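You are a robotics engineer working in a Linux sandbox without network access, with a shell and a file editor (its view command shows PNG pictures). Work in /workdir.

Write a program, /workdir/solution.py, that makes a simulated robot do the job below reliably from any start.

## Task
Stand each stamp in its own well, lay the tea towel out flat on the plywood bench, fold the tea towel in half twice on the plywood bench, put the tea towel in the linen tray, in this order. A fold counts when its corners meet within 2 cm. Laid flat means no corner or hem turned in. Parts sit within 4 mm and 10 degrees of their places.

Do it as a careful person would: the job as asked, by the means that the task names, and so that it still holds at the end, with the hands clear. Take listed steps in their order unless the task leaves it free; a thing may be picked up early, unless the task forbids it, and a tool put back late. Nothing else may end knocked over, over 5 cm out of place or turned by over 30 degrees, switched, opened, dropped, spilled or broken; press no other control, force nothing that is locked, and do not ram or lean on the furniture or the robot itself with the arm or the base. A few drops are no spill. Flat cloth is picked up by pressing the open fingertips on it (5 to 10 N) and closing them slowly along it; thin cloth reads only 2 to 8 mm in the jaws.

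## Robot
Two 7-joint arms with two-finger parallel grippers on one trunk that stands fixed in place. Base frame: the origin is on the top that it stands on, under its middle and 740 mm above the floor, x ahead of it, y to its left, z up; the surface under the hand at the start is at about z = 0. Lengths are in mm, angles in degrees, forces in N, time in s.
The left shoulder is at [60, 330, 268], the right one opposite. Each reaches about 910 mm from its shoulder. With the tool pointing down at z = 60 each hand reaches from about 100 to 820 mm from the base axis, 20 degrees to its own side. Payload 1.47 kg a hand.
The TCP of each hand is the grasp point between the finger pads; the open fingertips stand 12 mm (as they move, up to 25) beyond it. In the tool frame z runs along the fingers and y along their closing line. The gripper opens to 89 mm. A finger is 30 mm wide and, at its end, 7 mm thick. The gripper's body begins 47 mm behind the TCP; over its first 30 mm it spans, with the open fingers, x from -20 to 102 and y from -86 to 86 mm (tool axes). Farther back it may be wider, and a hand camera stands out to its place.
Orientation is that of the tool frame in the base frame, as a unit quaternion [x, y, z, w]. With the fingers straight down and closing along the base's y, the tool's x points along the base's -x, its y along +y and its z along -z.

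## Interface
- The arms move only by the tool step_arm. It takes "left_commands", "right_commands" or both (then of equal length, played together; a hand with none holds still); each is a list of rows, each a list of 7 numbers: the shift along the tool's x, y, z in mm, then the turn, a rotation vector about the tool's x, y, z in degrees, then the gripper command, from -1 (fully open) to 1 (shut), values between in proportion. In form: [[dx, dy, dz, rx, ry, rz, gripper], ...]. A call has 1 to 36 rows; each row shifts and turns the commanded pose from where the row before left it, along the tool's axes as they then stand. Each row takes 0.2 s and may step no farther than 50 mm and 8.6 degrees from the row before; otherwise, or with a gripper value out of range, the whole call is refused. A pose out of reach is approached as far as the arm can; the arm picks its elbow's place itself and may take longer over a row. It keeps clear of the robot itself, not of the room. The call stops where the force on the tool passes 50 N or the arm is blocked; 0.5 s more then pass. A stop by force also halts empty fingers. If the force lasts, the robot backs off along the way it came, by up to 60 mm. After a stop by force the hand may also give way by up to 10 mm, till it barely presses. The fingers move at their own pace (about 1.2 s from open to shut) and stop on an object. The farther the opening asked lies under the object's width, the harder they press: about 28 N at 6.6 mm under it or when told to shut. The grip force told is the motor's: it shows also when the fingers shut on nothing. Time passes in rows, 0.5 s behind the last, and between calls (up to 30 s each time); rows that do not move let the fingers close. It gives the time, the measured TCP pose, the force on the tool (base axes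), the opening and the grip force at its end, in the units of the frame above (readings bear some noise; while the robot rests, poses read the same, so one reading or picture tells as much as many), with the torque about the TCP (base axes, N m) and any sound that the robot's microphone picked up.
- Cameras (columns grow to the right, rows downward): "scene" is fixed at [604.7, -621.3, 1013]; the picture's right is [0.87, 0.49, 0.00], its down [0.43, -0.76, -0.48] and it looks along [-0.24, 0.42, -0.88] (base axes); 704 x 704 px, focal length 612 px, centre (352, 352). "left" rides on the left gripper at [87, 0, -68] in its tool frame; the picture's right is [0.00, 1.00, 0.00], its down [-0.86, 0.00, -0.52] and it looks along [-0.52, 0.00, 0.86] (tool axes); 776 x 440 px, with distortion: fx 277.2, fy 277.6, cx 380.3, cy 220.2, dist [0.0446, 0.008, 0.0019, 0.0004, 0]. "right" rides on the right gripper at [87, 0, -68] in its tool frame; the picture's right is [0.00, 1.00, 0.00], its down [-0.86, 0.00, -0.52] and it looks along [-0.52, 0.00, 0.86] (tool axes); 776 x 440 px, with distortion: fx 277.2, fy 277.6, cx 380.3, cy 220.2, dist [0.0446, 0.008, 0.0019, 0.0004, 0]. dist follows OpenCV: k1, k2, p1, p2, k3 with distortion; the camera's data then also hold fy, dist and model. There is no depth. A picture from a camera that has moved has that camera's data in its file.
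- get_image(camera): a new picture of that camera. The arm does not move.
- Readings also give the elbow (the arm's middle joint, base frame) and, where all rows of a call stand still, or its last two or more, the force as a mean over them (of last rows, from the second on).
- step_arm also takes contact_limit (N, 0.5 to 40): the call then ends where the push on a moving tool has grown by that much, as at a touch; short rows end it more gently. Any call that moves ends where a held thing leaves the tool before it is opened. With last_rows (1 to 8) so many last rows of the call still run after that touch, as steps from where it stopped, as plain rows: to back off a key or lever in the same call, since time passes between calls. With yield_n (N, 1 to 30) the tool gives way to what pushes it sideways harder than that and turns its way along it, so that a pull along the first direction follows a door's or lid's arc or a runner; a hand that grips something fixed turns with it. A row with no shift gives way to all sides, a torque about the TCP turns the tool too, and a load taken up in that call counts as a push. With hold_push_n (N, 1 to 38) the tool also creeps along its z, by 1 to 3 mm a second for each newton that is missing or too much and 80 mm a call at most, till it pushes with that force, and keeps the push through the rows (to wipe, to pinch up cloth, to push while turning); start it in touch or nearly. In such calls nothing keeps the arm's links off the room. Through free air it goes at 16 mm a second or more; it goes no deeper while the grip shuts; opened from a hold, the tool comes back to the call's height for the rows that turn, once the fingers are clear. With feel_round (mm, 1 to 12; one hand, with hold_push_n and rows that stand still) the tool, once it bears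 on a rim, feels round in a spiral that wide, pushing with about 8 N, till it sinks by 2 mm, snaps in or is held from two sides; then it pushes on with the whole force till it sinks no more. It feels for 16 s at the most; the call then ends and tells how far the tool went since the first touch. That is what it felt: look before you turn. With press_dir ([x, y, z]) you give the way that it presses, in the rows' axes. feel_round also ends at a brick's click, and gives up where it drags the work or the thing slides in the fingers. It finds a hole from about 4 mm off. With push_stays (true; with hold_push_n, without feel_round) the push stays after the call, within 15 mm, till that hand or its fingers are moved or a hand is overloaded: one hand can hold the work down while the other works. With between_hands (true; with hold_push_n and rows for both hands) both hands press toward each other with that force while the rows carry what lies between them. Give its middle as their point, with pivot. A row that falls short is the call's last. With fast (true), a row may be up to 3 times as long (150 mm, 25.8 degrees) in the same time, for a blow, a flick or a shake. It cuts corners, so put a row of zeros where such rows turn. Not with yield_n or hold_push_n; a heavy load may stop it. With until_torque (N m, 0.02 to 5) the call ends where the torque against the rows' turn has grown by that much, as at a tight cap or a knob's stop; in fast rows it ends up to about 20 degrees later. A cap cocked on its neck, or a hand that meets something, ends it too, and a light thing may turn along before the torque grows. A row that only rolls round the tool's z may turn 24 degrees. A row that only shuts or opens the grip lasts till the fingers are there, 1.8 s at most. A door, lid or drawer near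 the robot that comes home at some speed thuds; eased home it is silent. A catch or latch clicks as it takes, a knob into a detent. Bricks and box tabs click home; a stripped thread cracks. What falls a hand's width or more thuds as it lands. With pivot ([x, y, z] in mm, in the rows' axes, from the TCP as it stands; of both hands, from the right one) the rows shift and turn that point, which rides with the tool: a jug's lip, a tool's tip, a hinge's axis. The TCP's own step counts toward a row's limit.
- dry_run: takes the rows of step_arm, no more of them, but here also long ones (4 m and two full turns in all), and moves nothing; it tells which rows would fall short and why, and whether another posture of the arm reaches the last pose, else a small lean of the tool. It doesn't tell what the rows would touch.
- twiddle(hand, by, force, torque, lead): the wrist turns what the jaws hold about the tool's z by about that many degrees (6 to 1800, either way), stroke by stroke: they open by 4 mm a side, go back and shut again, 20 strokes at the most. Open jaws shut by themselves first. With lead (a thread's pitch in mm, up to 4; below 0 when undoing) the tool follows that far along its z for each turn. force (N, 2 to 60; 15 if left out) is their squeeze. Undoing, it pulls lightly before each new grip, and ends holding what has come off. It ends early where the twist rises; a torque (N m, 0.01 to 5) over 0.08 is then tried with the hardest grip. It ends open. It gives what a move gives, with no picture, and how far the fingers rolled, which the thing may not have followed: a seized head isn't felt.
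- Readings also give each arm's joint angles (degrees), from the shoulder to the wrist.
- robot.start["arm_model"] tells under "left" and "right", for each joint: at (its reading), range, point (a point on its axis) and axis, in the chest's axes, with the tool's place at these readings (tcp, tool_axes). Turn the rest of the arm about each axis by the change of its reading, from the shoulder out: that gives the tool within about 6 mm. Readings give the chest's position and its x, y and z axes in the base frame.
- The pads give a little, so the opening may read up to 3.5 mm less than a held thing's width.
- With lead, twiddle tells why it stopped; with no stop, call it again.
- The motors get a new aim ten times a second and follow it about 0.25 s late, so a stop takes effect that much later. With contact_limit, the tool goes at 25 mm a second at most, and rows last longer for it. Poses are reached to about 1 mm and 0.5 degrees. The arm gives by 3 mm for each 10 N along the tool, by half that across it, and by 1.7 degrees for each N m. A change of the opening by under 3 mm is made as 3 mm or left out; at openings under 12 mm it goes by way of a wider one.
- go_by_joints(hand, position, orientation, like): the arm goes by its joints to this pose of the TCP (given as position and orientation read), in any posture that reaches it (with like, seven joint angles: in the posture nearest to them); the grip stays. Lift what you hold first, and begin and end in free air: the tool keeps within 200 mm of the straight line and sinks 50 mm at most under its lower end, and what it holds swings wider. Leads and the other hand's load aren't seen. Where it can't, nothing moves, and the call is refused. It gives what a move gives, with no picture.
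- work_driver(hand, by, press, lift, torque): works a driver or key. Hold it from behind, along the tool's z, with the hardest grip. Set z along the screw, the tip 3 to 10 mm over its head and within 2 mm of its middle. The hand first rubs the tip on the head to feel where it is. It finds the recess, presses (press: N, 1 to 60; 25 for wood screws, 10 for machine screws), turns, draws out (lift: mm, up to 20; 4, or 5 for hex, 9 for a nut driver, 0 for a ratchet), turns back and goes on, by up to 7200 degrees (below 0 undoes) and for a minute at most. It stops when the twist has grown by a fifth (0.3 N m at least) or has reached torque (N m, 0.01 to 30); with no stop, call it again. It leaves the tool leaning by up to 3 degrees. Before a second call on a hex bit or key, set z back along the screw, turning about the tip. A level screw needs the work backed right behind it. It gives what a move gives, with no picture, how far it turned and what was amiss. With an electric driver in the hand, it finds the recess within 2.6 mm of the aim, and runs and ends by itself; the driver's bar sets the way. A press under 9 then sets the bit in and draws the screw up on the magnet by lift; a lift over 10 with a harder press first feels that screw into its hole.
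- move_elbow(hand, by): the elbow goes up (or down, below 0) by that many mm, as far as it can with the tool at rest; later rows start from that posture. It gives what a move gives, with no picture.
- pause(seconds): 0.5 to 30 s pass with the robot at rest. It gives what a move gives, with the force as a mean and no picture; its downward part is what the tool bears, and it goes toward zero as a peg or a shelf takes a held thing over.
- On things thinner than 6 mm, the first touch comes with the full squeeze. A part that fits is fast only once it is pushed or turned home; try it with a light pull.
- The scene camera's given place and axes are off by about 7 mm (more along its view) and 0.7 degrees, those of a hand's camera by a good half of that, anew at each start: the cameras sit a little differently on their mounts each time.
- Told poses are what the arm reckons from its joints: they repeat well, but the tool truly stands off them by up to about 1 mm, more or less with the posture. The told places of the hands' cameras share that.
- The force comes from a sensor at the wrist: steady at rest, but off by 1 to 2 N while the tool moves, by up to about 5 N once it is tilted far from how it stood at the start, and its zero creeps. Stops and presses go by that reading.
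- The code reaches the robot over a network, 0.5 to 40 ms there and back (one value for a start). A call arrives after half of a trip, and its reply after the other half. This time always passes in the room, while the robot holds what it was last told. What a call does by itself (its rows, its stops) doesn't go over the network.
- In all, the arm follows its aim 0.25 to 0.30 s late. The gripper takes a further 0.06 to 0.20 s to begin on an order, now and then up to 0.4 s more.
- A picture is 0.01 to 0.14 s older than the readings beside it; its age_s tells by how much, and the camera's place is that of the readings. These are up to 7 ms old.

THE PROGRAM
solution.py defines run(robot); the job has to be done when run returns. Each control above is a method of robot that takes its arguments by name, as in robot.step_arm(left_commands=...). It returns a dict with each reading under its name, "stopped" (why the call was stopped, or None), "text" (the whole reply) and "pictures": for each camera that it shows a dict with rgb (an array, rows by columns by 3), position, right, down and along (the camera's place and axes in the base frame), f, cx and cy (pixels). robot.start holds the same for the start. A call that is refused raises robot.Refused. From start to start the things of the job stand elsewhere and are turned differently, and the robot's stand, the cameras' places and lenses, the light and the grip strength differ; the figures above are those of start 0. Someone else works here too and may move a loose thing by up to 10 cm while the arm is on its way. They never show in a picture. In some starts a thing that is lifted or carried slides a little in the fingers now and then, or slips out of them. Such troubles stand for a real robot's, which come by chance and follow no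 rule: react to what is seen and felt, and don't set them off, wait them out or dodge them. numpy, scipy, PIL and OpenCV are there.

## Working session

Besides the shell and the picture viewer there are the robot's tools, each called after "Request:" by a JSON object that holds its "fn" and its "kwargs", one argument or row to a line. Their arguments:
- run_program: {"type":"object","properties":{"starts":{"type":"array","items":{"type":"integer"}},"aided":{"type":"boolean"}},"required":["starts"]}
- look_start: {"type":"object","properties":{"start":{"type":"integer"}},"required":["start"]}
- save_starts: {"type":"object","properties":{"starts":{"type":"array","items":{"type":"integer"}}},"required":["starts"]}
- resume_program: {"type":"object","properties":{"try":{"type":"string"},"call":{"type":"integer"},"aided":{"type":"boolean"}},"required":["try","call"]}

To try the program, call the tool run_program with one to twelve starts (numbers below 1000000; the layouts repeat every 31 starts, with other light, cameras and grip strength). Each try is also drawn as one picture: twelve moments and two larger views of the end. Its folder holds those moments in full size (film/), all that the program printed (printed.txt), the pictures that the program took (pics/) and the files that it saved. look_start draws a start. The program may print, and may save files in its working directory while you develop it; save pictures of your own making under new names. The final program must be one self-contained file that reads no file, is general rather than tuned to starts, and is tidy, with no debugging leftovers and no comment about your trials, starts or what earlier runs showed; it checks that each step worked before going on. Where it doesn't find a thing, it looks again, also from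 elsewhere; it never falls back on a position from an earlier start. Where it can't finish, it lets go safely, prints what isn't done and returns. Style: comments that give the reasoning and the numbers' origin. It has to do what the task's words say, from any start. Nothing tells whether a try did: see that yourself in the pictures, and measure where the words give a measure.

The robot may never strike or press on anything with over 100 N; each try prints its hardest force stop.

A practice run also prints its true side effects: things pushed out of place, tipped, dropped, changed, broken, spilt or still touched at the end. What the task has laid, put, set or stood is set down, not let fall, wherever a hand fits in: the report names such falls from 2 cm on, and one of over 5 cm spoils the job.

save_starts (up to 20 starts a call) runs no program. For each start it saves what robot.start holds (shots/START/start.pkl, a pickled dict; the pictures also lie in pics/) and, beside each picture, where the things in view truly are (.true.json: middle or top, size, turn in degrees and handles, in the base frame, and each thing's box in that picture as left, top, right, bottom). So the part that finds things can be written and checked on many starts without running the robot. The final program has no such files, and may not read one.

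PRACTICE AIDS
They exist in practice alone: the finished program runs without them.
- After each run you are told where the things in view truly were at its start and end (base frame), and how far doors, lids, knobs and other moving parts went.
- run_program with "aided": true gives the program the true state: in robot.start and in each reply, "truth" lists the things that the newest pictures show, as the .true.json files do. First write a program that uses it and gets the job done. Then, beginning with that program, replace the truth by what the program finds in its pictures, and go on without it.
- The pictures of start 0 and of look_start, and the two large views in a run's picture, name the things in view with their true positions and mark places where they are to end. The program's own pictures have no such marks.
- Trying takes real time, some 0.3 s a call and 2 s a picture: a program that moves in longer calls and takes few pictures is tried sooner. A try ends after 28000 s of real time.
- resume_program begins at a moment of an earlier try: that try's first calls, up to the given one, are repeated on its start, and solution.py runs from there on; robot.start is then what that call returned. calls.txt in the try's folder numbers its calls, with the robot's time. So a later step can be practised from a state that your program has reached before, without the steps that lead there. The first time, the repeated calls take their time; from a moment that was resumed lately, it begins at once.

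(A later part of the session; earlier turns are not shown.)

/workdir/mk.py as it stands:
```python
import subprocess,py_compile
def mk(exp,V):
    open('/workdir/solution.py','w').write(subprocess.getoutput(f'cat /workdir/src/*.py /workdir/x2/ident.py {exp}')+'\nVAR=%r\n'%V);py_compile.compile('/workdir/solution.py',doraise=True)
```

```bash
cd /workdir && cat src/80_fold.py
```

```text
# ---------------------------------------------------------------- handling the towel

SIDE = {LEFT: 1, RIGHT: -1}
PARKED = {LEFT: pose([400, 220, 300], -240, WIDE), RIGHT: pose([380, -430, 380], -200, WIDE)}
LAYER = 1.8          # thickness of the cloth
HEM_GAP = 7.0        # air between the outer finger and a hem, for errors of measuring
CORNER_INSET = 17.0  # half a finger's width, and a little more


class Cloth:
    """The hands on cloth: taking it up, leading it and letting it go."""

    def __init__(self, arms):
        self.arms, self.yaws, self.bar = arms, {}, 0.0

    @staticmethod
    def way_up(hand, start):
        """Poses that lead off the cloth, then up and away from the robot, where the elbows have room."""
        x, y, z = changed(start, back=-TIP)[:3]
        return [changed(start, up=30 * (z < 30))] + [
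            tip_pose(hand, np.array([max(x, ahead), y, max(z, height)]), start[3], start[6])
            for ahead, height in ((200, 90), (360, 190))]

    def park(self, hands):
        """Out of the way; one after the other where one stands ahead of the other."""
        ways = {hand: self.way_up(hand, self.arms.pose(hand)) + [PARKED[hand]] for hand in hands
                if np.abs(self.arms.pose(hand) - PARKED[hand]).max() > 10}
        if len(ways) > 1 and self.tips()[0, 1] - self.tips()[1, 1] > 180:
            return self.arms.go(ways)
        for hand in sorted(ways, key=lambda one: -ways[one][0][0]):
            self.arms.go({hand: ways[hand]})

    def press(self, grips):
        """Set the open fingertips on the cloth, and press with 7 N."""
        self.park([hand for hand in SHOULDER if hand not in grips or len(grips) > 1])
        for hand in sorted(grips, key=lambda one: grips[one][0]):
            self.arms.go({hand: self.way_up(hand, grips[hand])[::-1]})
        self.arms.move({hand: [changed(grip, up=2)] for hand, grip in grips.items()}, 6.0, contact_limit=5)
        self.arms.step({hand: [self.arms.pose(hand)] * 3 for hand in grips}, hold_push_n=7)
        self.yaws = {hand: grip[3] for hand, grip in grips.items()}
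        self.bar = bearing(grips[LEFT] - grips[RIGHT]) if len(grips) > 1 else 0.0

    def check_hold(self, least):
        snap(self.arms, "pinched", list(self.yaws)[0])  #DBG
        say("w", *[self.arms.width(hand) for hand in self.yaws])  #DBG
        if min(self.arms.width(hand) for hand in self.yaws) < least:
            raise Trouble("the fingers didn't get hold of the tea towel")

    def take_ridges(self, points, yaws):
        """Gather 45 mm of cloth into a ridge; that works anywhere on the towel."""
        self.press({hand: tip_pose(hand, at_height(points[hand], 0.0), yaws[hand], 45, level=True) for hand in points})
        self.arms.grip({hand: 0.0 for hand in points}, hold_push_n=7)
        self.check_hold(1.0)

    def take_edges(self, points, outward, yaws, layers):
        """Take the cloth by its very edge at these points, so that no flap is left to turn in. The inner
        finger stays where it pins the cloth, and the outer one, leaning down to the bench, sweeps the
        edge up against it."""
        bite, scoop = X["bite"][layers], X["scoop"][layers]
        opening = bite + HEM_GAP
        self.press({hand: tip_pose(hand, at_height(points[hand] + outward * (HEM_GAP - opening / 2), 0.0),
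                                   yaws[hand], opening, scoop * outward, level=True) for hand in points})
        openings = [*np.linspace(opening, 0, int(opening / 4) + 1)[1:], 0, 0]
        self.arms.step({hand: [changed(self.arms.pose(hand), opening=left) - [*outward * (opening - left) / 2, 0, 0, 0, 0, 0]
                               for left in openings] for hand in points}, hold_push_n=7)
        self.check_hold(1.0)
        return bite

    def tips(self):
        return np.array([self.arms.tip(hand)[:2] for hand in (LEFT, RIGHT)])

    def lead(self, stations, step=20.0, **options):
        """Lead two held points through stations: both places, their height and, if wanted, the hands' leans.
        The hands turn with the line between them. If one loses its hold, the other still lays its part down."""
        paths = {LEFT: [], RIGHT: []}
        for places, z, *leans in stations:
            turn = nearest(bearing(places[0] - places[1]) - self.bar, 0)
            self.bar += turn
            for i, hand in enumerate(paths):
                self.yaws[hand] += turn
                paths[hand].append(tip_pose(hand, at_height(places[i], z), self.yaws[hand], 0.0,
                                            leans[0][i] if leans else np.zeros(2)))
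        if not options:
            for hand in paths:
                self.arms.raise_elbow(hand)
        ended = self.arms.move(paths, step, **options)
        if ended and not options:
            raise Trouble(ended)

    def let_go(self, outward):
        """Open a little, brush the edge that was held outward, and draw the fingers off."""
        hands = list(self.yaws)
        snap(self.arms, "laid", hands[0])  #DBG
        self.arms.grip({hand: 26.0 for hand in hands})
        paths = {}
        for hand in hands:
            aside = self.arms.pose(hand) + [*X["sweep"] * outward, 0, 0, 0, 0, 0]
            paths[hand] = [aside, changed(aside, back=40)]
        self.arms.move(paths, 10.0)
        snap(self.arms, "open", hands[0])  #DBG
        self.yaws = {}

    def give_up_hold(self, place):
        """After a mishap: draw what is still held down onto the bench at a place, open, and rise."""
        hands = list(self.yaws)
        tips = np.array([self.arms.tip(hand) for hand in hands])
        if any(self.arms.width(hand) > 1 for hand in hands) and tips[:, 2].max() > 55:
            ends = at_height(tips[:, :2] - tips[:, :2].mean(0) + place, 25.0)
            self.arms.move({hand: [tip_pose(hand, tip + (end - tip) * share + [0, 0, up], self.arms.pose(hand)[3], 0.0)
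                                   for share, up in ((0.5, 40), (1, 0))] for hand, tip, end in zip(hands, tips, ends)}, 20.0)
        if hands:
            self.arms.grip({hand: 40.0 for hand in hands})
            self.arms.move({hand: [changed(self.arms.pose(hand), back=40)] for hand in hands}, 15.0)
        self.yaws = {}


def share_out(pair, end):
    """Which hand takes which of two points, with which yaw, so that they can go on to lie side by side
    round `end`. The cameras face away from each other, unless there is room for one between the hands."""
    span, options = np.linalg.norm(pair[0] - pair[1]), []
    for left, right in (pair, pair[::-1]):
        points, bar = {LEFT: left, RIGHT: right}, bearing(left - right)
        turn = nearest(90 - bar, 0)
        for inward in (None, LEFT, RIGHT) if span > 215 else (None,):
            cost, yaws = abs(turn) / 60 + max(abs(turn) - 125, 0) + 0.2 * bool(inward), {}
            for hand, point in points.items():
                first, last = easy_yaw(hand, point), easy_yaw(hand, end + [0, SIDE[hand] * span / 2])
                yaws[hand] = nearest(bar + 180 * ((hand == LEFT) != (hand == inward)), (first + last - turn) / 2)
                wrist = max(abs(yaws[hand] - first), abs(yaws[hand] + turn - last))
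                lean = tip_pose(hand, at_height(point, 0.0), yaws[hand], 0, level=True)[4]
                cost += max(wrist - 155, 0) + wrist / 200 + abs(lean) / 8
            options.append((cost, points, yaws))
    return min(options, key=lambda option: option[0])[1:]


def pair_at(middle, deg, span):
    return middle + np.outer([0.5, -0.5], span * heading(deg))


class TowelJob:
    """Both hands spread the towel and fold it twice, and the right one puts it in the tray."""

    def __init__(self, arms, boxes):
        self.arms, self.cloth, self.boxes = arms, Cloth(arms), boxes
        self.tray, self.front, self.tugs = None, None, 0
        self.board_side = min((middle + turned(rectangle(*size), yaw))[:, 1].min() for middle, yaw, size in boxes)

    # ---- looking

    def look_down(self, hand, point, yaw, height=480.0):
        """A picture from above a point; at 480 mm it takes in the whole towel."""
        aim = pose([0, 0, height - 90], yaw, WIDE, 16)
        aim[:2] = point - 20 * heading(yaw) - (tool_axes(aim) @ CAMERA)[:2]
        self.arms.go({hand: [aim]})
        return self.arms.look(hand)

    def look(self, point, tag, ahead=390.0, height=480.0):
        """The towel, sought round a point and then to either side of it."""
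        self.cloth.park([LEFT, RIGHT])
        seen, y = None, point[1]
        for step in (-150, 300, -150, 0):
            view = self.look_down(LEFT, np.array([ahead, np.clip(y, -230, 130)]), -270, height)
            tw(tag, mount=self.arms.mount[LEFT], top=point)  #DBG
            try:
                seen = Sighting(view, self.boxes)
            except Trouble:
                y += step
                continue
            self.front = self.front or seen.front_edge(self.boxes[0][0][0] + BOARD_SIZE[0] / 2 + 10)
            if seen.trace(self.front, self.boxes + [self.tray]).whole or abs(seen.box[0][1] - y) < 15:
                break
            y = seen.box[0][1]
        if seen is None:
            raise Trouble("the tea towel wasn't found")
        return seen

    def find_tray(self):
        self.cloth.park([LEFT, RIGHT])
        place = np.array([400.0, -400.0]) if self.tray is None else self.tray[0]
        for shift in ([0, 0], [0, -120], [60, 100]):
            box, score = spot_tray(self.look_down(RIGHT, place + shift, -90), place + shift, 160)
            t = TRUTH.get("linen tray"); note("tray", box, score, t and box[0] - (t.get("top") or t["centre"])[:2]); remember(tag="tray")  #DBG
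            if score > 0.6:
                self.tray = box
                return
        raise Trouble("the linen tray wasn't found")

    def lane(self):
        """The middle of the place for the flat towel: between board and tray, and as far ahead as the
        bench and the arms allow. The hands need room at its right hem."""
        tray_side = (self.tray[0] + turned(rectangle(*TRAY_SIZE), self.tray[1]))[:, 1].max()
        y = min(max(-40, tray_side + TOWEL[1] / 2 + 40), self.board_side - TOWEL[1] / 2 - 10)
        return np.array([min(self.front - 26, 575) - TOWEL[0] / 2, y])

    # ---- spreading

    def turn_over(self, length, span=None):
        """Lift the held end till the towel hangs free, and draw it back onto the bench over the front
        edge. A hem that would curl under catches on that edge and is stripped out flat."""
        lane, tips = self.lane(), self.cloth.tips()
        start, bar, held = tips.mean(0), self.cloth.bar, np.linalg.norm(tips[0] - tips[1])
        edge, turn, top = np.array([self.front, lane[1]]), nearest(90 - bar, 0), length + 10
        self.cloth.lead([(pair_at(start + (edge - [40, 0] - start) * way, bar + turn * turning, held), z) for way, turning, z in
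                         ((0, 0, 40), (0.1, 0.3, top * 0.35), (0.3, 0.65, top * 0.7), (0.6, 0.9, top * 0.92), (1, 1, top))], 30.0)
        if span:  # pleats between the hands are drawn out till the hem is taut
            self.cloth.lead([(pair_at(edge - [40, 0], 90, span), top)], 5.0, contact_limit=3)
            held = np.linalg.norm(np.subtract(*self.cloth.tips())) - 6
        way = length + self.front - lane[0] - TOWEL[0] / 2
        self.cloth.lead([(pair_at(edge - [back, 0], 90, held), z) for back, z in
                         ((-30, top), (-30, top - 5), (-30, top - 75), (80, top - 130), (way - 130, 70), (way - 40, 16), (way, 6))])
        self.cloth.let_go(heading(180))

    def clean_end(self, seen):
        """The two corners of the far end, and the way outward, if both lie flat; else None."""
        column = max((0, 6), key=lambda c: np.mean([*seen.places[seen.known & (abs(CELLS[:, 0] - c) < 2), 0], 0]))
        if max(seen.lack(column, row) for row in (0, 4)) > 12:
            return None
        points, ways = [], []
        for row in (0, 4):
            sheet, signs = seen.patch(column, row), np.sign(SPOTS[5 * column + row])
            u, v = (sheet.point(signs * axis) - sheet.middle for axis in np.eye(2))
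            points.append(seen.corner(sheet.point(signs * TOWEL / 2), u, v) - CORNER_INSET * v)
            ways.append(u)
        outward = turned(unit(points[0] - points[1]), 90)
        outward *= np.sign(outward @ ways[0])
        on_bench = max(point[0] for point in points) < self.front - 8
        taut = np.linalg.norm(points[0] - points[1]) > TOWEL[1] - 2 * CORNER_INSET - 25
        return (points, outward) if on_bench and taut and outward[0] > 0.5 else None

    def open_column(self, seen):
        """The two ends of a column near a short hem that lies open to view; or None."""
        shown, options = seen.shares.reshape(7, 5) > 0.5, []
        for column, inner in ((0, 1), (6, 5), (1, 2), (5, 4)):
            ends = seen.places[[5 * column, 5 * column + 4]]
            if (shown[[column, inner]][:, [0, 4]].all() and np.linalg.norm(ends[0] - ends[1]) > 175
                    and ends[:, 1].max() < self.board_side - 15):
                outward = unit(ends[0] - ends[1])
                options.append((shown[[column, inner]].sum() + ends[:, 0].mean() / 100,
                                [ends[0] + 15 * outward, ends[1] - 15 * outward], 5 * column))
        return max(options, key=lambda option: option[0], default=[None] * 3)[1:]

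    def tug(self, seen):
        """Draw a corner toward where it belongs, seen from the smoothest part; that opens the pleats."""
        sheet = find_sheet(seen.shapes, np.ones(len(CELLS), bool))
        middle, options = seen.places[seen.known].mean(0), []
        for corner in rectangle(*TOWEL):
            cell = np.where(seen.shares > 0.4, np.linalg.norm(SPOTS - corner, axis=1), np.inf).argmin()
            place = seen.places[cell]
            pull = sheet.point(SPOTS[cell]) - place if sheet else 120 * unit(place - middle)
            hidden = (seen.shares[CELLS[:, 1] == CELLS[cell, 1]] < 0.5).sum()
            options.append((min(np.linalg.norm(pull), 140) + 20 * hidden - np.linalg.norm(SPOTS[cell] - corner), place, pull))
        _, place, pull = sorted(options, key=lambda option: -option[0])[self.tugs // 2 % 4]
        self.tugs += 1
        way = unit(pull)
        end = np.clip(place + way * np.clip(np.linalg.norm(pull), 70, 140), [150, -300], [self.front - 40, self.board_side - 25])
        hand = LEFT if place[1] > -200 else RIGHT
        yaw = nearest(bearing(way) + 90, easy_yaw(hand, place), 180)
        self.cloth.take_ridges({hand: place}, {hand: yaw})
        self.arms.go({hand: [tip_pose(hand, at_height(place + (end - place) * share, z), yaw, 0)
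                             for share, z in ((0, 30), (0.3, 80), (0.8, 70), (1, 14))]}, 20.0)
        self.cloth.let_go(np.zeros(2))

    def spread(self):
        """Work on the towel till it lies flat. Returns the sighting that shows it so."""
        point = np.array([400.0, -80.0])
        for _ in range(9):
            seen = self.look(point, "S")
            lane, t = self.lane(), TRUTH.get("tea towel")
            say("flat?", round(seen.flatness(), 1), t and t["lies_open"])  #DBG
            if seen.flatness() < 12 and np.linalg.norm(seen.box[0] - lane) < 40:
                X["flips"] -= 1  #DBG
                if X["flips"] < 0:  #DBG
                    return seen
            end, (pair, cell) = self.clean_end(seen), self.open_column(seen)
            if end:
                points, yaws = share_out(end[0], lane - [TOWEL[0] / 2, 0])
                self.turn_over(TOWEL[0] - self.cloth.take_edges(points, end[1], yaws, 1))
            elif pair:
                self.cloth.take_ridges(*share_out(pair, lane - [150, 0]))
                self.turn_over(TOWEL[0] / 2 + abs(SPOTS[cell, 0]) - 15, 280)
            else:
                self.tug(seen)
                point = seen.box[0]
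                continue
            point = lane
        raise Trouble("the tea towel couldn't be laid flat")

    # ---- folding

    def fold_over(self, targets, layers, leans=np.zeros((2, 2)), aim_anew=None):
        """Carry the held edge over to two places. On a path like a roof, the part in the air hangs
        straight down, and so nothing pulls at the part that lies."""
        starts = self.cloth.tips()
        top = np.linalg.norm(targets - starts, axis=1).mean() / 2
        self.cloth.lead([(starts + (targets - starts) * share, 6 + top * z, leans * share)
                         for share, z in ((0.02, 0.1), (0.2, 0.45), (0.4, 0.85), (0.5, 0.92))], 15.0)
        targets = aim_anew(targets) if aim_anew else targets
        low = 2 * layers * LAYER + 3
        self.cloth.lead([(starts + (targets - starts) * share, low + top * z, leans * min(1, share + 0.2))
                         for share, z in ((0.6, 0.85), (0.8, 0.45), (0.96, 0.1), (1, 0))], 15.0)
        self.cloth.let_go(unit((targets - starts).mean(0)))

    def fold_once(self, seen):
        """The far hem goes onto the near one. Before that it is drawn ahead till the near hem is 265 mm
        from the robot, which gives the hands room for the second fold."""
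        far, near = (np.array([seen.box_corner(ahead, left) for left in (1, -1)]) for ahead in (1, -1))
        inward = np.outer([-1, 1], unit(far[0] - far[1])) * CORNER_INSET
        outward = turned(unit(far[0] - far[1]), -90)
        bar = bearing(far[0] - far[1])
        bite = self.cloth.take_edges(dict(zip(SIDE, far + inward)), outward,
                                     {LEFT: nearest(bar + 180, -90), RIGHT: nearest(bar, -270)}, 1)
        along = unit((far - near).mean(0))
        drag = along * max(265 - near[:, 0].mean(), 0)
        self.cloth.lead([(self.cloth.tips() + drag * share, 8) for share in (0, 1)], 12.0)

        def held_places(corners):
            return pair_at(corners.mean(0) + along * bite, bearing(corners[0] - corners[1]),
                           np.linalg.norm(np.subtract(*self.cloth.tips())))

        def aim_anew(targets):
            view = self.arms.look(LEFT)
            tw("apex", mount=self.arms.mount[LEFT], top=near.mean(0) + drag)  #DBG
            half = Sighting(view, self.boxes).trace(targets[:, 0].mean() + 130, self.boxes + [self.tray])
            corners = np.array([half.corner(corner, -along, side * turned(along, 90))
                                for corner, side in zip(near + drag, (1, -1))])
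            note("apex", corners, corners - near - drag)  #DBG
            return held_places(corners) if np.abs(corners - near - drag).max() < 25 else targets

        self.fold_over(held_places(near + drag), 1, aim_anew=aim_anew)

    def fold_again(self, seen):
        """The right side goes onto the left one. The right hand is the nearer; as it comes under the
        left forearm, it leans out of its way."""
        right, left = (np.array([seen.box_corner(ahead, side) for ahead in (1, -1)]) for side in (-1, 1))
        bar = bearing(right[0] - right[1])
        inward = np.outer([-1, 1], heading(bar)) * CORNER_INSET
        bite = self.cloth.take_edges(dict(zip(SIDE, right + inward)), heading(bar - 90),
                                     {LEFT: nearest(bar + 180, -180), RIGHT: nearest(bar, 0)}, 2)
        across = unit((left - right).mean(0))
        targets = pair_at(left.mean(0) - across * bite, bearing(left[0] - left[1]),
                          np.linalg.norm(np.subtract(*self.cloth.tips())))
        self.fold_over(targets, 2, np.array([[8.0, 0.0], [-6.0, -18.0]]))

    def put_in_tray(self, seen):
        """Take the packet by the middle of a folded edge, and lay it into the tray."""
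        middle, yaw, size = seen.box
        way = -90 if X["carry"] == "spine" else 0
        outward, depth = heading(yaw + way), size[1 if way else 0]
        edge = middle + outward * (seen.reach(middle + outward * (depth / 2 - 20), outward, 20) + depth / 2 - 20)
        hold = nearest(yaw + way - 90, -150)
        bite = self.cloth.take_edges({RIGHT: edge}, outward, {RIGHT: hold}, 4)
        start, ahead, top = self.arms.tip(RIGHT)[:2], heading(self.tray[1] + way), depth - bite + TRAY_RIM + 20
        end, turn = self.tray[0] + ahead * (depth / 2 - bite), self.tray[1] - yaw
        hang = end - ahead * (depth - bite + 35)

        def lead(stations):
            self.arms.go({RIGHT: [tip_pose(RIGHT, at_height(place, z), hold + turn * share, 0) for place, z, share in stations]}, 15.0)

        lead([(start, 30, 0), (start - outward * depth * 0.3, top * 0.6, 0), (start - outward * depth * 0.5, top, 0), (hang, top, 1)])
        snap(self.arms, "hang", "scene")  #DBG
        lead([(hang, top - 25, 1), (hang + ahead * 30, top - 45, 1), (end - ahead * 12, 30, 1), (end, TRAY_FLOOR + 4 * LAYER + 4, 1)])
        self.cloth.let_go(np.zeros(2))

    def run(self):
        self.find_tray()
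        stage = 0
        for _ in range(6):
            try:
                if stage == 0:
                    seen = self.spread()
                    self.fold_once(seen)
                    stage = 1
                if stage == 1:
                    seen = self.look(self.lane(), "F1")
                    say("F1", np.int32(seen.box[2]), gaps())  #DBG
                    self.fold_again(seen)
                    stage = 2
                seen = self.look(self.lane(), "F2")
                say("F2", np.int32(seen.box[2]), gaps())  #DBG
                self.put_in_tray(seen)
                self.cloth.park([LEFT, RIGHT])  #DBG
                self.look_down(RIGHT, self.tray[0], -90); tw("T", top=self.tray[0]); say("T", gaps())  #DBG
                return
            except Trouble as trouble:
                say("TROUBLE", str(trouble)[:90]); snap(self.arms, "trouble", "scene")  #DBG
                self.cloth.give_up_hold(self.lane() - [120, 0])
```

```bash
cd /workdir && cat x2/base.py x2/e11.py m11.py
```

```text
def e_take(self,points,outward,yaws,w,thick,tail=-4):
    self.press({h:tip_pose(h,at_height(points[h]-outward*(tail+w/2),0.0),yaws[h],w,np.degrees(thick/w)*outward,level=True) for h in points})
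    self.arms.grip({hand:0.0 for hand in points},hold_push_n=7)
    note("EXP grip",X['name'],[self.arms.width(h) for h in points])
    self.check_hold(1.0)
def e_ridges(self,points,yaws,w=45,f=7):
    self.press({h:tip_pose(h,at_height(points[h],0.0),yaws[h],w,level=True) for h in points})
    self.arms.grip({hand:0.0 for hand in points},hold_push_n=f)
    note("EXP grip",X['name'],[self.arms.width(h) for h in points])
    self.check_hold(1.0)
def both(A,tag,hands):
    for h in hands: picture(A,h);tw(tag,mount=A.mount[h])
def e_let_go(self,outward):
    w,sweep,z=X['rel'];hands=list(self.yaws)
    note("EXP laid",[self.arms.width(h) for h in hands],[np.int32(self.arms.tip(h)).tolist() for h in hands])
    both(self.arms,"laid",hands[:X.get('pics',1)])
    self.arms.step({h:[changed(self.arms.pose(h),opening=w*k/3) for k in (1,2,3,3,3)] for h in hands});paths={}
    for hand in hands:
        p=self.arms.pose(hand);aside=p+[*sweep*outward,z,0,0,0,0]
        paths[hand]=[p+[*sweep*outward*.2,z,0,0,0,0],aside,changed(aside,up=30)]
    self.arms.move(paths,10.0);both(self.arms,"open",hands[:X.get('pics',1)]);self.yaws={}
def check_hold(self,least):
    snap(self.arms,"pinched",list(self.yaws)[-1])
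    if min(self.arms.width(h) for h in self.yaws)<least: raise Trouble("no hold")
def setup(name,**k):
    global CORNER_INSET
    X.update(dict(rel=(26,22,0),pics=1),name=name);X.update(k);CORNER_INSET=X.get('inset',17)
def corners4(seen): return (np.array([seen.box_corner(a,l) for l in (1,-1)]) for a in (1,-1))
def own(): return np.array(TRUTH['tea towel']['own_corners'])
def ext(w): return 12+(TIP-11.5)*np.sqrt(max(1-(w/WIDE)**2,0))
def lever(A,h,o):
    F=A.force(h);M=np.array(A.now[h+'_torque'])*1000;tip=tool_axes(A.pose(h))[:,2]*ext(A.width(h))
    M=M-np.cross(tip,F);return round(float(-M@np.cross([0,0,1],[*o,0])/F[2]),1),round(F[2],1),round(float(F[:2]@o),1)
def rolled(p0,o,w,turn,up):
    axes=tool_axes(p0);side=-np.sign(axes[:2,1]@o);anchor=p0[:3]+axes@[0,side*p0[6]/2,ext(p0[6])]+[0,0,up]
    axes=spin(np.cross([0,0,1],[*o,0])*turn)@axes
    return pose_of(anchor-axes@[0,side*w/2,ext(w)],axes,p0[3],w)
def push(self,edges,o,yaws,w,over,tilt,again=False,rock=False,f=7,h=3.3):
    C,A=self.cloth,self.arms;H=list(edges)
    hh=h;lift=lambda v:over*ramp(w-v,6,20)
    phi=lambda v:np.degrees(np.arcsin((hh+lift(v))/(max(v,9)+7)))
    grips={h:tip_pose(h,at_height(edges[h]-o*(w/2-5),2.0),yaws[h],w,tilt[i]+phi(w)*o,level=True) for i,h in enumerate(H)}
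    if again:
        A.go({h:[changed(g,up=30)] for h,g in grips.items()});A.move({h:[changed(g,up=0)] for h,g in grips.items()},6.0,contact_limit=5);C.yaws=dict(yaws)
    else: C.press(grips)
    A.step({h:[A.pose(h)]*4 for h in H},hold_push_n=f)
    note("EXP level",[lever(A,h,o) for h in H],[A.pose(h)[3:6]-grips[h][3:6] for h in H])
    if rock:
        for t in (-1,.5,1,.5,-1):
            A.step({h:[rolled(A.pose(h),o,w,t,0)]*4 for h in H},hold_push_n=f);note("EXP rock",t,[lever(A,h,o) for h in H],A.pose(H[0])[2:6])
    ws=np.linspace(w,12,int((w-12)/3.2)+1);n=(len(ws)+1)//3
    for part in (ws[:n+1],ws[n:2*n+1],[*ws[2*n:],8.0]):
        v0=part[0];paths={h:[changed(rolled(changed(A.pose(h),opening=v0),o,v,phi(v)-phi(v0),lift(v)-lift(v0)),opening=v*(v>10)) for v in part[1:] for _ in (0,1)] for h in H}
        e=A.step({h:p+p[-1:] for h,p in paths.items()},hold_push_n=f);note("EXP shut",[A.width(h) for h in H],[lever(A,h,o) for h in H],e or '')
    A.grip({h:0.0 for h in H});note("EXP grip",X['name'],[A.width(h) for h in H],(w,over));both(A,"pinched",[LEFT])
def corner_pair(side):
    c=own();i=np.argsort(-side*c[:,1])[:2];return i,c[i]
def lower_finger(anchor,o,lean,w,yaw):
    axes=spin(np.cross([0,0,1],[*o,0])*lean)@tool_axes(pose([0,0,0],yaw,0));side=np.sign(axes[:2,1]@o)
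    return pose_of(anchor-axes@[0,side*w/2,ext(w)],axes,yaw,w)
Cloth.take_ridges=e_ridges;Cloth.let_go=e_let_go;Cloth.check_hold=check_hold
def e_lane(self):
    tray_side=(self.tray[0]+turned(rectangle(*TRAY_SIZE),self.tray[1]))[:,1].max()
    return np.array([min(self.front-24,620)-213,min(max(-50,tray_side+TOWEL[1]/2+55),self.board_side-TOWEL[1]/2-20)])
TowelJob.lane=e_lane
def arcs(self,c=None):
    c=(own() if c is None else c).astype(float);d=c[:,0]-self.front
    c[:,0]=np.where((d>-3)&(c[:,2]<0),np.hypot(d,c[:,2]-1),d);return c
def state(self,tag):
    c=arcs(self);c=c[np.lexsort((-c[:,1],c[:,0]<-150))];g=sorted(gaps());say("EXP",tag,str(np.int32(c).tolist()).replace(' ',''),g[:2] if g[-1]>200 else g[-1])
def peek(self,tag):
    picture(self.arms,"scene");tw(tag);state(self,tag)
def slide(self,points,by,w,f):
    C,A=self.cloth,self.arms;grips={h:tip_pose(h,at_height(p,4.0),-180,w,level=True) for h,p in points.items()}
    if all(np.abs(A.pose(h)-g)[:6].max()<90 for h,g in grips.items()): A.go({h:[changed(g,up=25)] for h,g in grips.items()})
    else:
        C.park(list(SIDE));A.go({h:C.way_up(h,g)[::-1] for h,g in grips.items()})
    A.move({h:[changed(g,up=2)] for h,g in grips.items()},6.0,contact_limit=f);A.step({h:[A.pose(h)]*4 for h in grips},hold_push_n=f)
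    n=int(max(np.linalg.norm(b) for b in by.values())/5)+1
    A.step({h:[A.pose(h)+[*by[h]*k,0,0,0,0,0] for k in [*np.linspace(0,1,n+1)[1:],1,1]] for h in grips},hold_push_n=f)
    note("EXP slid",[(A.force(h),A.pose(h)[2]) for h in grips]);A.move({h:[changed(A.pose(h),up=30)] for h in grips},10.0)
def side(h): return np.array([0.,SIDE[h]])
def under(h,x,y,z,w,lean=55): return lower_finger(np.array([x,y,z]),side(h),lean,w,-180)
def held(h,p,z,lean=55,roll=0,fwd=0,turn=0):
    axes=spin([0,0,turn])@spin([0,fwd,0])@spin(np.cross([0,0,1],[*side(h),0])*lean)@tool_axes(pose([0,0,0],-180-SIDE[h]*roll,0))
    return pose_of(at_height(p,z)-TIP*axes[:,2],axes,-180-SIDE[h]*roll+turn,0)
def take_corners(self,ys,bite,deep):
    C,A=self.cloth,self.arms;x=self.front+24;P=lambda d,z,w:{h:under(h,x,y+SIDE[h]*d,z,w) for h,y in ys.items()}
    way=lambda *st:{h:[p[h] for p in st] for h in ys}
    up={h:changed(A.pose(h),z=max(A.pose(h)[2],130)) for h in ys}
    A.go(way(up,{h:tip_pose(h,np.array([x-50,y+SIDE[h]*70,130]),-180,75,25*side(h)) for h,y in ys.items()},P(20,45,75)),30.0)
    e=A.move(way(P(20,deep,75)),12.0,contact_limit=6)
    if e: say("EXP down",e[:40],[A.tip(h) for h in ys])
    both(A,"beside",list(ys)[:1]);A.go(way(P(-bite,deep,75)),8.0)
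    A.move(way(P(-bite,-12,45),P(-bite,-2,22),P(-bite,0,12),{h:changed(p,opening=0) for h,p in P(-bite,0,4).items()}),4.0);A.grip({h:0.0 for h in ys});both(A,"held",ys)
    for h in ys:
        C.yaws[h]=-180;j=(own()-A.tip(h))@tool_axes(A.pose(h));say("EXP face",h[0],A.width(h),str(np.int32(j[np.linalg.norm(j,axis=1)<70]).tolist()).replace(' ',''))
    if min(A.width(h) for h in ys)<1: raise Trouble("corner not held")
def carry(self,stations,step):
    self.arms.go({h:[held(h,st[0][i],*st[1:]) for st in stations] for i,h in enumerate(SIDE)},step)
def drop_corners(self,w=16,turn=0,rise=0):
    A=self.arms;both(A,"laid",SIDE);o={h:turned(side(h),turn) for h in SIDE}
    A.step({h:[rolled(changed(A.pose(h),opening=3),-o[h],k,0,0) for k in (w,)*4] for h in SIDE})
    A.move({h:[A.pose(h)+[*o[h]*34,34*rise,0,0,0,0]] for h in SIDE},6.0);both(A,"open",[LEFT])
    A.move({h:[changed(A.pose(h),up=70)] for h in SIDE},20.0);self.cloth.yaws={}
def f1(self,over,bite,roll,low):
    C,A=self.cloth,self.arms;F=self.front;c=arcs(self);far=np.argsort(-c[:,0])[:2];far=far[np.argsort(-c[far,1])];near=np.argsort(c[:,0])[:2]
    y=self.lane()[1];m=c[far,1].mean();dy=np.clip(y-m,-20,20)
    slide(self,{h:np.array([F+c[i,0]-50,c[i,1]-SIDE[h]*45]) for h,i in zip(SIDE,far)},{h:np.array([over-c[i,0],dy]) for h,i in zip(SIDE,far)},50,4)
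    peek(self,"out");c=arcs(self)
    take_corners(self,{h:c[i,1] for h,i in zip(SIDE,far)},bite,-42)
    S=C.tips();a=c[far,0].mean()-24;L=422-a;span=S[0,1]-S[1,1]-4;m=S[:,1].mean();at=lambda b:pair_at([F-b,m],90,span)
    carry(self,[(S,20,55,0),(at(0),90,55,roll*.5,-5),(at(30),220,60,roll,-10),(at(20),340,60,roll,-20),(at(0),L+14,60,roll,-30),(at(-28),L+14,60,roll,-35)],30.0)
    both(A,"hang",["left"]);b=L-over-72
    carry(self,[(at(-28),L-75,60,roll,-30),(at(70),L-110,60,roll,-10),(at(180),255,55,roll,5),(at(b),170,50,roll,25)],20.0);both(A,"back",SIDE);state(self,"back")
    fold=211-arcs(self)[near,0].mean();carry(self,[(at(fold+40),188,55,roll,8),(at(fold),192,55,roll,0)],15.0);both(A,"apex",SIDE)
    n=arcs(self)[near];n=n[np.argsort(-n[:,1])];T=np.array([[F+n[i,0]+1-(c[far[i],0]-24),n[:,1].mean()+SIDE[h]*(span+3)/2] for i,h in enumerate(SIDE)]);note("EXP aim",T.tolist())
    S=C.tips();D=(T-S)[:,0].mean()
    carry(self,[(S+(T-S)*k,low+D*z,55,roll*r) for k,z,r in ((.2,.78,1),(.5,.47,.7),(.8,.17,.3),(.95,.03,0),(1,0,0))],14.0)
    drop_corners(self);peek(self,"F1")
def slide_test(self,f,two):
    F=self.front;c=arcs(self);l=c[:,1].max();r=c[:,1].min() if two else l-150;x=F+c[:,0].mean()-45
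    pts={LEFT:np.array([x,l-45]),RIGHT:np.array([x,r+45])} if two else {LEFT:np.array([x,l-75])}
    for d in (-40,40):
        slide(self,pts,{h:np.array([d,0.]) for h in pts},50 if two else 80,f);pts={h:p+[d,0] for h,p in pts.items()};peek(self,"slid%d f%d"%(d,f))
def f2(self,seen,bite,more,low,leanL,rel):
    C,A=self.cloth,self.arms;F=self.front;far,near=corners4(seen);hi,a=corner_pair(-1);lowi,_=corner_pair(1);m=a.mean(0)[:2]
    bar=bearing(m-near[1]);along=heading(bar);o=heading(bar-90)
    push(self,{LEFT:near[1]+along*16},o,{LEFT:nearest(bar,-360)},44,0.5,np.zeros((2,2)),h=3.0)
    if A.width(LEFT)<1: raise Trouble("spine not held")
    yl=C.yaws[LEFT];A.go({LEFT:[tip_pose(LEFT,A.tip(LEFT)+[0,0,5],yl,0)]},5.0);state(self,"spine");c=arcs(self)
    take_corners(self,{RIGHT:c[hi,1].mean()},bite,-42)
    inj=(own()[hi]-A.tip(RIGHT))@tool_axes(A.pose(RIGHT));S=C.tips();b=-inj[:,2].mean();o=np.array([0,-1.]);lean=55
    def aim():
        n=arcs(self)[lowi,:2].mean(0);r=np.array([F+24+n[0]-c[hi,0].mean(),n[1]-(b+low-12)+more])
        d=unit(n-c[hi,:2].mean(0));back=turned(d,90);q=(S[0]-S[1])@back;return np.array([r+back*q-d*(30-b),r])
    T=aim();top=np.linalg.norm(T-S,axis=1).mean()/2;C.yaws={LEFT:yl,RIGHT:-180}
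    def go(T,way):
        A.go({h:[tip_pose(h,at_height(S[i]+(T[i]-S[i])*s+[0,24*i*s],z0+top*z),C.yaws[h],0,o*l[i])-[0,24*i*s,0,0,0,0,0] for s,z,z0,*l in way] for i,h in enumerate(SIDE)},14.0)
    go(T,((.01,.08,6,0,lean-3),(.08,.25,6,-5,45),(.22,.52,6,-12,38),(.4,.83,6,-20,30),(.5,.9,8,-22,25)));both(A,"apex",SIDE)
    T=aim();go(T,((.6,.85,10,-25,15),(.8,.5,10,-25,0),(.95,.15,low,-leanL,-15),(1,0,low,-leanL,-20)))
    note("EXP lean",[A.pose(h)[3:6] for h in SIDE]);setup('F2',rel=rel,pics=2);C.let_go(-o);peek(self,"F2")
def t7(self,seen,bite,roll,lean,strip):
    C,A=self.cloth,self.arms;F=self.front;c=arcs(self);far,near=corners4(seen);ys={LEFT:np.median(c[:,1]),RIGHT:far[1,1]}
    C.park(list(SIDE));take_corners(self,ys,bite,-42);S=C.tips();span=S[0,1]-S[1,1]-2;m=S.mean(0);L=208-(c[:,0].mean()-24);top=L+TRAY_RIM+18
    carry(self,[(S,20,55,0),(S-[25,0],70,55,roll*.4),(S-[85,0],150,55,roll*.8),(S-[130,0],top,55,roll)],20.0);both(A,"hang",SIDE)
    mid,yaw,_=self.tray;u=heading(yaw);mid=mid+turned([0,8],yaw);at=lambda s:pair_at(mid+u*s,yaw+90,span);end=L-108;far=ramp(np.linalg.norm(at(end)[0]-SHOULDER[LEFT]),780,900)
    fw=lambda s:25*ramp(mid[0]+s,330,200)
    s0=-170 if strip else -118
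    carry(self,[(at(s0),top,50,roll,fw(s0),yaw)],25.0);picture(A,"scene");tw("over")
    first=[(at(s0),L+10,50,roll,fw(s0),yaw),(at(-95),L-6,50,roll,fw(-95),yaw)] if strip else [(at(s0+6),L+12,50,roll,fw(s0),yaw),(at(-85),L-12,50,roll,fw(-85),yaw)]
    carry(self,first+[(at(end-130),L*.66,50,roll,fw(end-130),yaw),(at(end-60),70,45,roll*.5,-15*far,yaw),(at(end-12),32,lean,0,-22*far,yaw)],14.0)
    e=A.move({h:[held(h,at(end)[i],15,lean,0,-22*far,yaw)] for i,h in enumerate(SIDE)},5.0,contact_limit=4)
    if e: say("EXP tray touch",[A.tip(h) for h in SIDE])
    drop_corners(self,12,yaw,1/np.tan(np.radians(lean)))
def e_run(self):
    self.find_tray();point=np.array([400.0,-80.0]);k=0
    for n in range(7):
        try:
            seen=self.look(point,"S");lane,t=self.lane(),TRUTH.get("tea towel")
            note("EXP seen",round(seen.flatness(),1),t and (t["lies_open"],gaps()),lane,self.front)
            if seen.flatness()<14 or t['lies_open']>.985: break
            setup('clean',inset=25);end,(pair,cell)=self.clean_end(seen),self.open_column(seen)
            if end:
                points,yaws=share_out(end[0],lane-[TOWEL[0]/2,0]);kind,w=X['over'] if k==0 else ('take',38);k+=1
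                if kind=='take': e_take(self.cloth,points,end[1],yaws,w,1.8)
                else: push(self,points,end[1],yaws,w,0.5,np.zeros((2,2)),h=1.5);self.cloth.check_hold(1.0)
                self.turn_over(TOWEL[0]-20-(w-38)/2*(kind=='take'))
            elif pair:
                note("EXP dirty",cell);setup('dirty',rel=(30,0,0))
                self.cloth.take_ridges(*share_out(pair,lane-[150,0]))
                self.turn_over(TOWEL[0]/2+abs(SPOTS[cell,0])-10,280)
            else:
                note("EXP tug");setup('tug',rel=(30,0,0));self.tug(seen);point=seen.box[0];continue
            point=lane
        except Trouble as trouble:
            note("EXP trouble",str(trouble)[:80]);self.cloth.give_up_hold(self.lane()-[120,0])
    if TRUTH['tea towel']['lies_open']<.97: return
    try:
        state(self,"flat %s %d"%(X['over'],k))
        setup('F1');f1(self,*X['f1'])
        if X['test'][0]==1: slide_test(self,X['test'][1],True)
        seen=self.look(self.lane(),"F1",self.front-130,420)
        setup('F2');f2(self,seen,*X['f2']);p=self.cloth.tips().mean(0)-[0,70]
        if X['test'][0]==2: slide_test(self,X['test'][1],False)
        seen=self.look(p,"F2",p[0],380)
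        setup('T');t7(self,seen,*X['t'])
        self.cloth.park([LEFT,RIGHT]);self.look_down(RIGHT,self.tray[0],-90);tw("T",top=self.tray[0]);state(self,"T")
    except Trouble as trouble:
        say("EXP trouble",X['name'],str(trouble)[:80]);snap(self.arms,"trouble","scene");self.cloth.give_up_hold(self.lane())
TowelJob.run=e_run
from mk import mk
L=[0,1,5,18,22,26,30,31,32,36,49,57];V={}
for i,s in enumerate(L):
    V[s]=dict(over=[('take',38),('take',54),('push',32),('push',42)][i%4],f1=([30,26][i//6],20,[80,45][i%2],6),test=(i%3,[2,4,7,4][i//3]),f2=(20,6,14,20,(30,24,0)),t=(20,[70,35][i//2%2],40,i%2))
mk('x2/base.py x2/e11.py',V);print(L)
```

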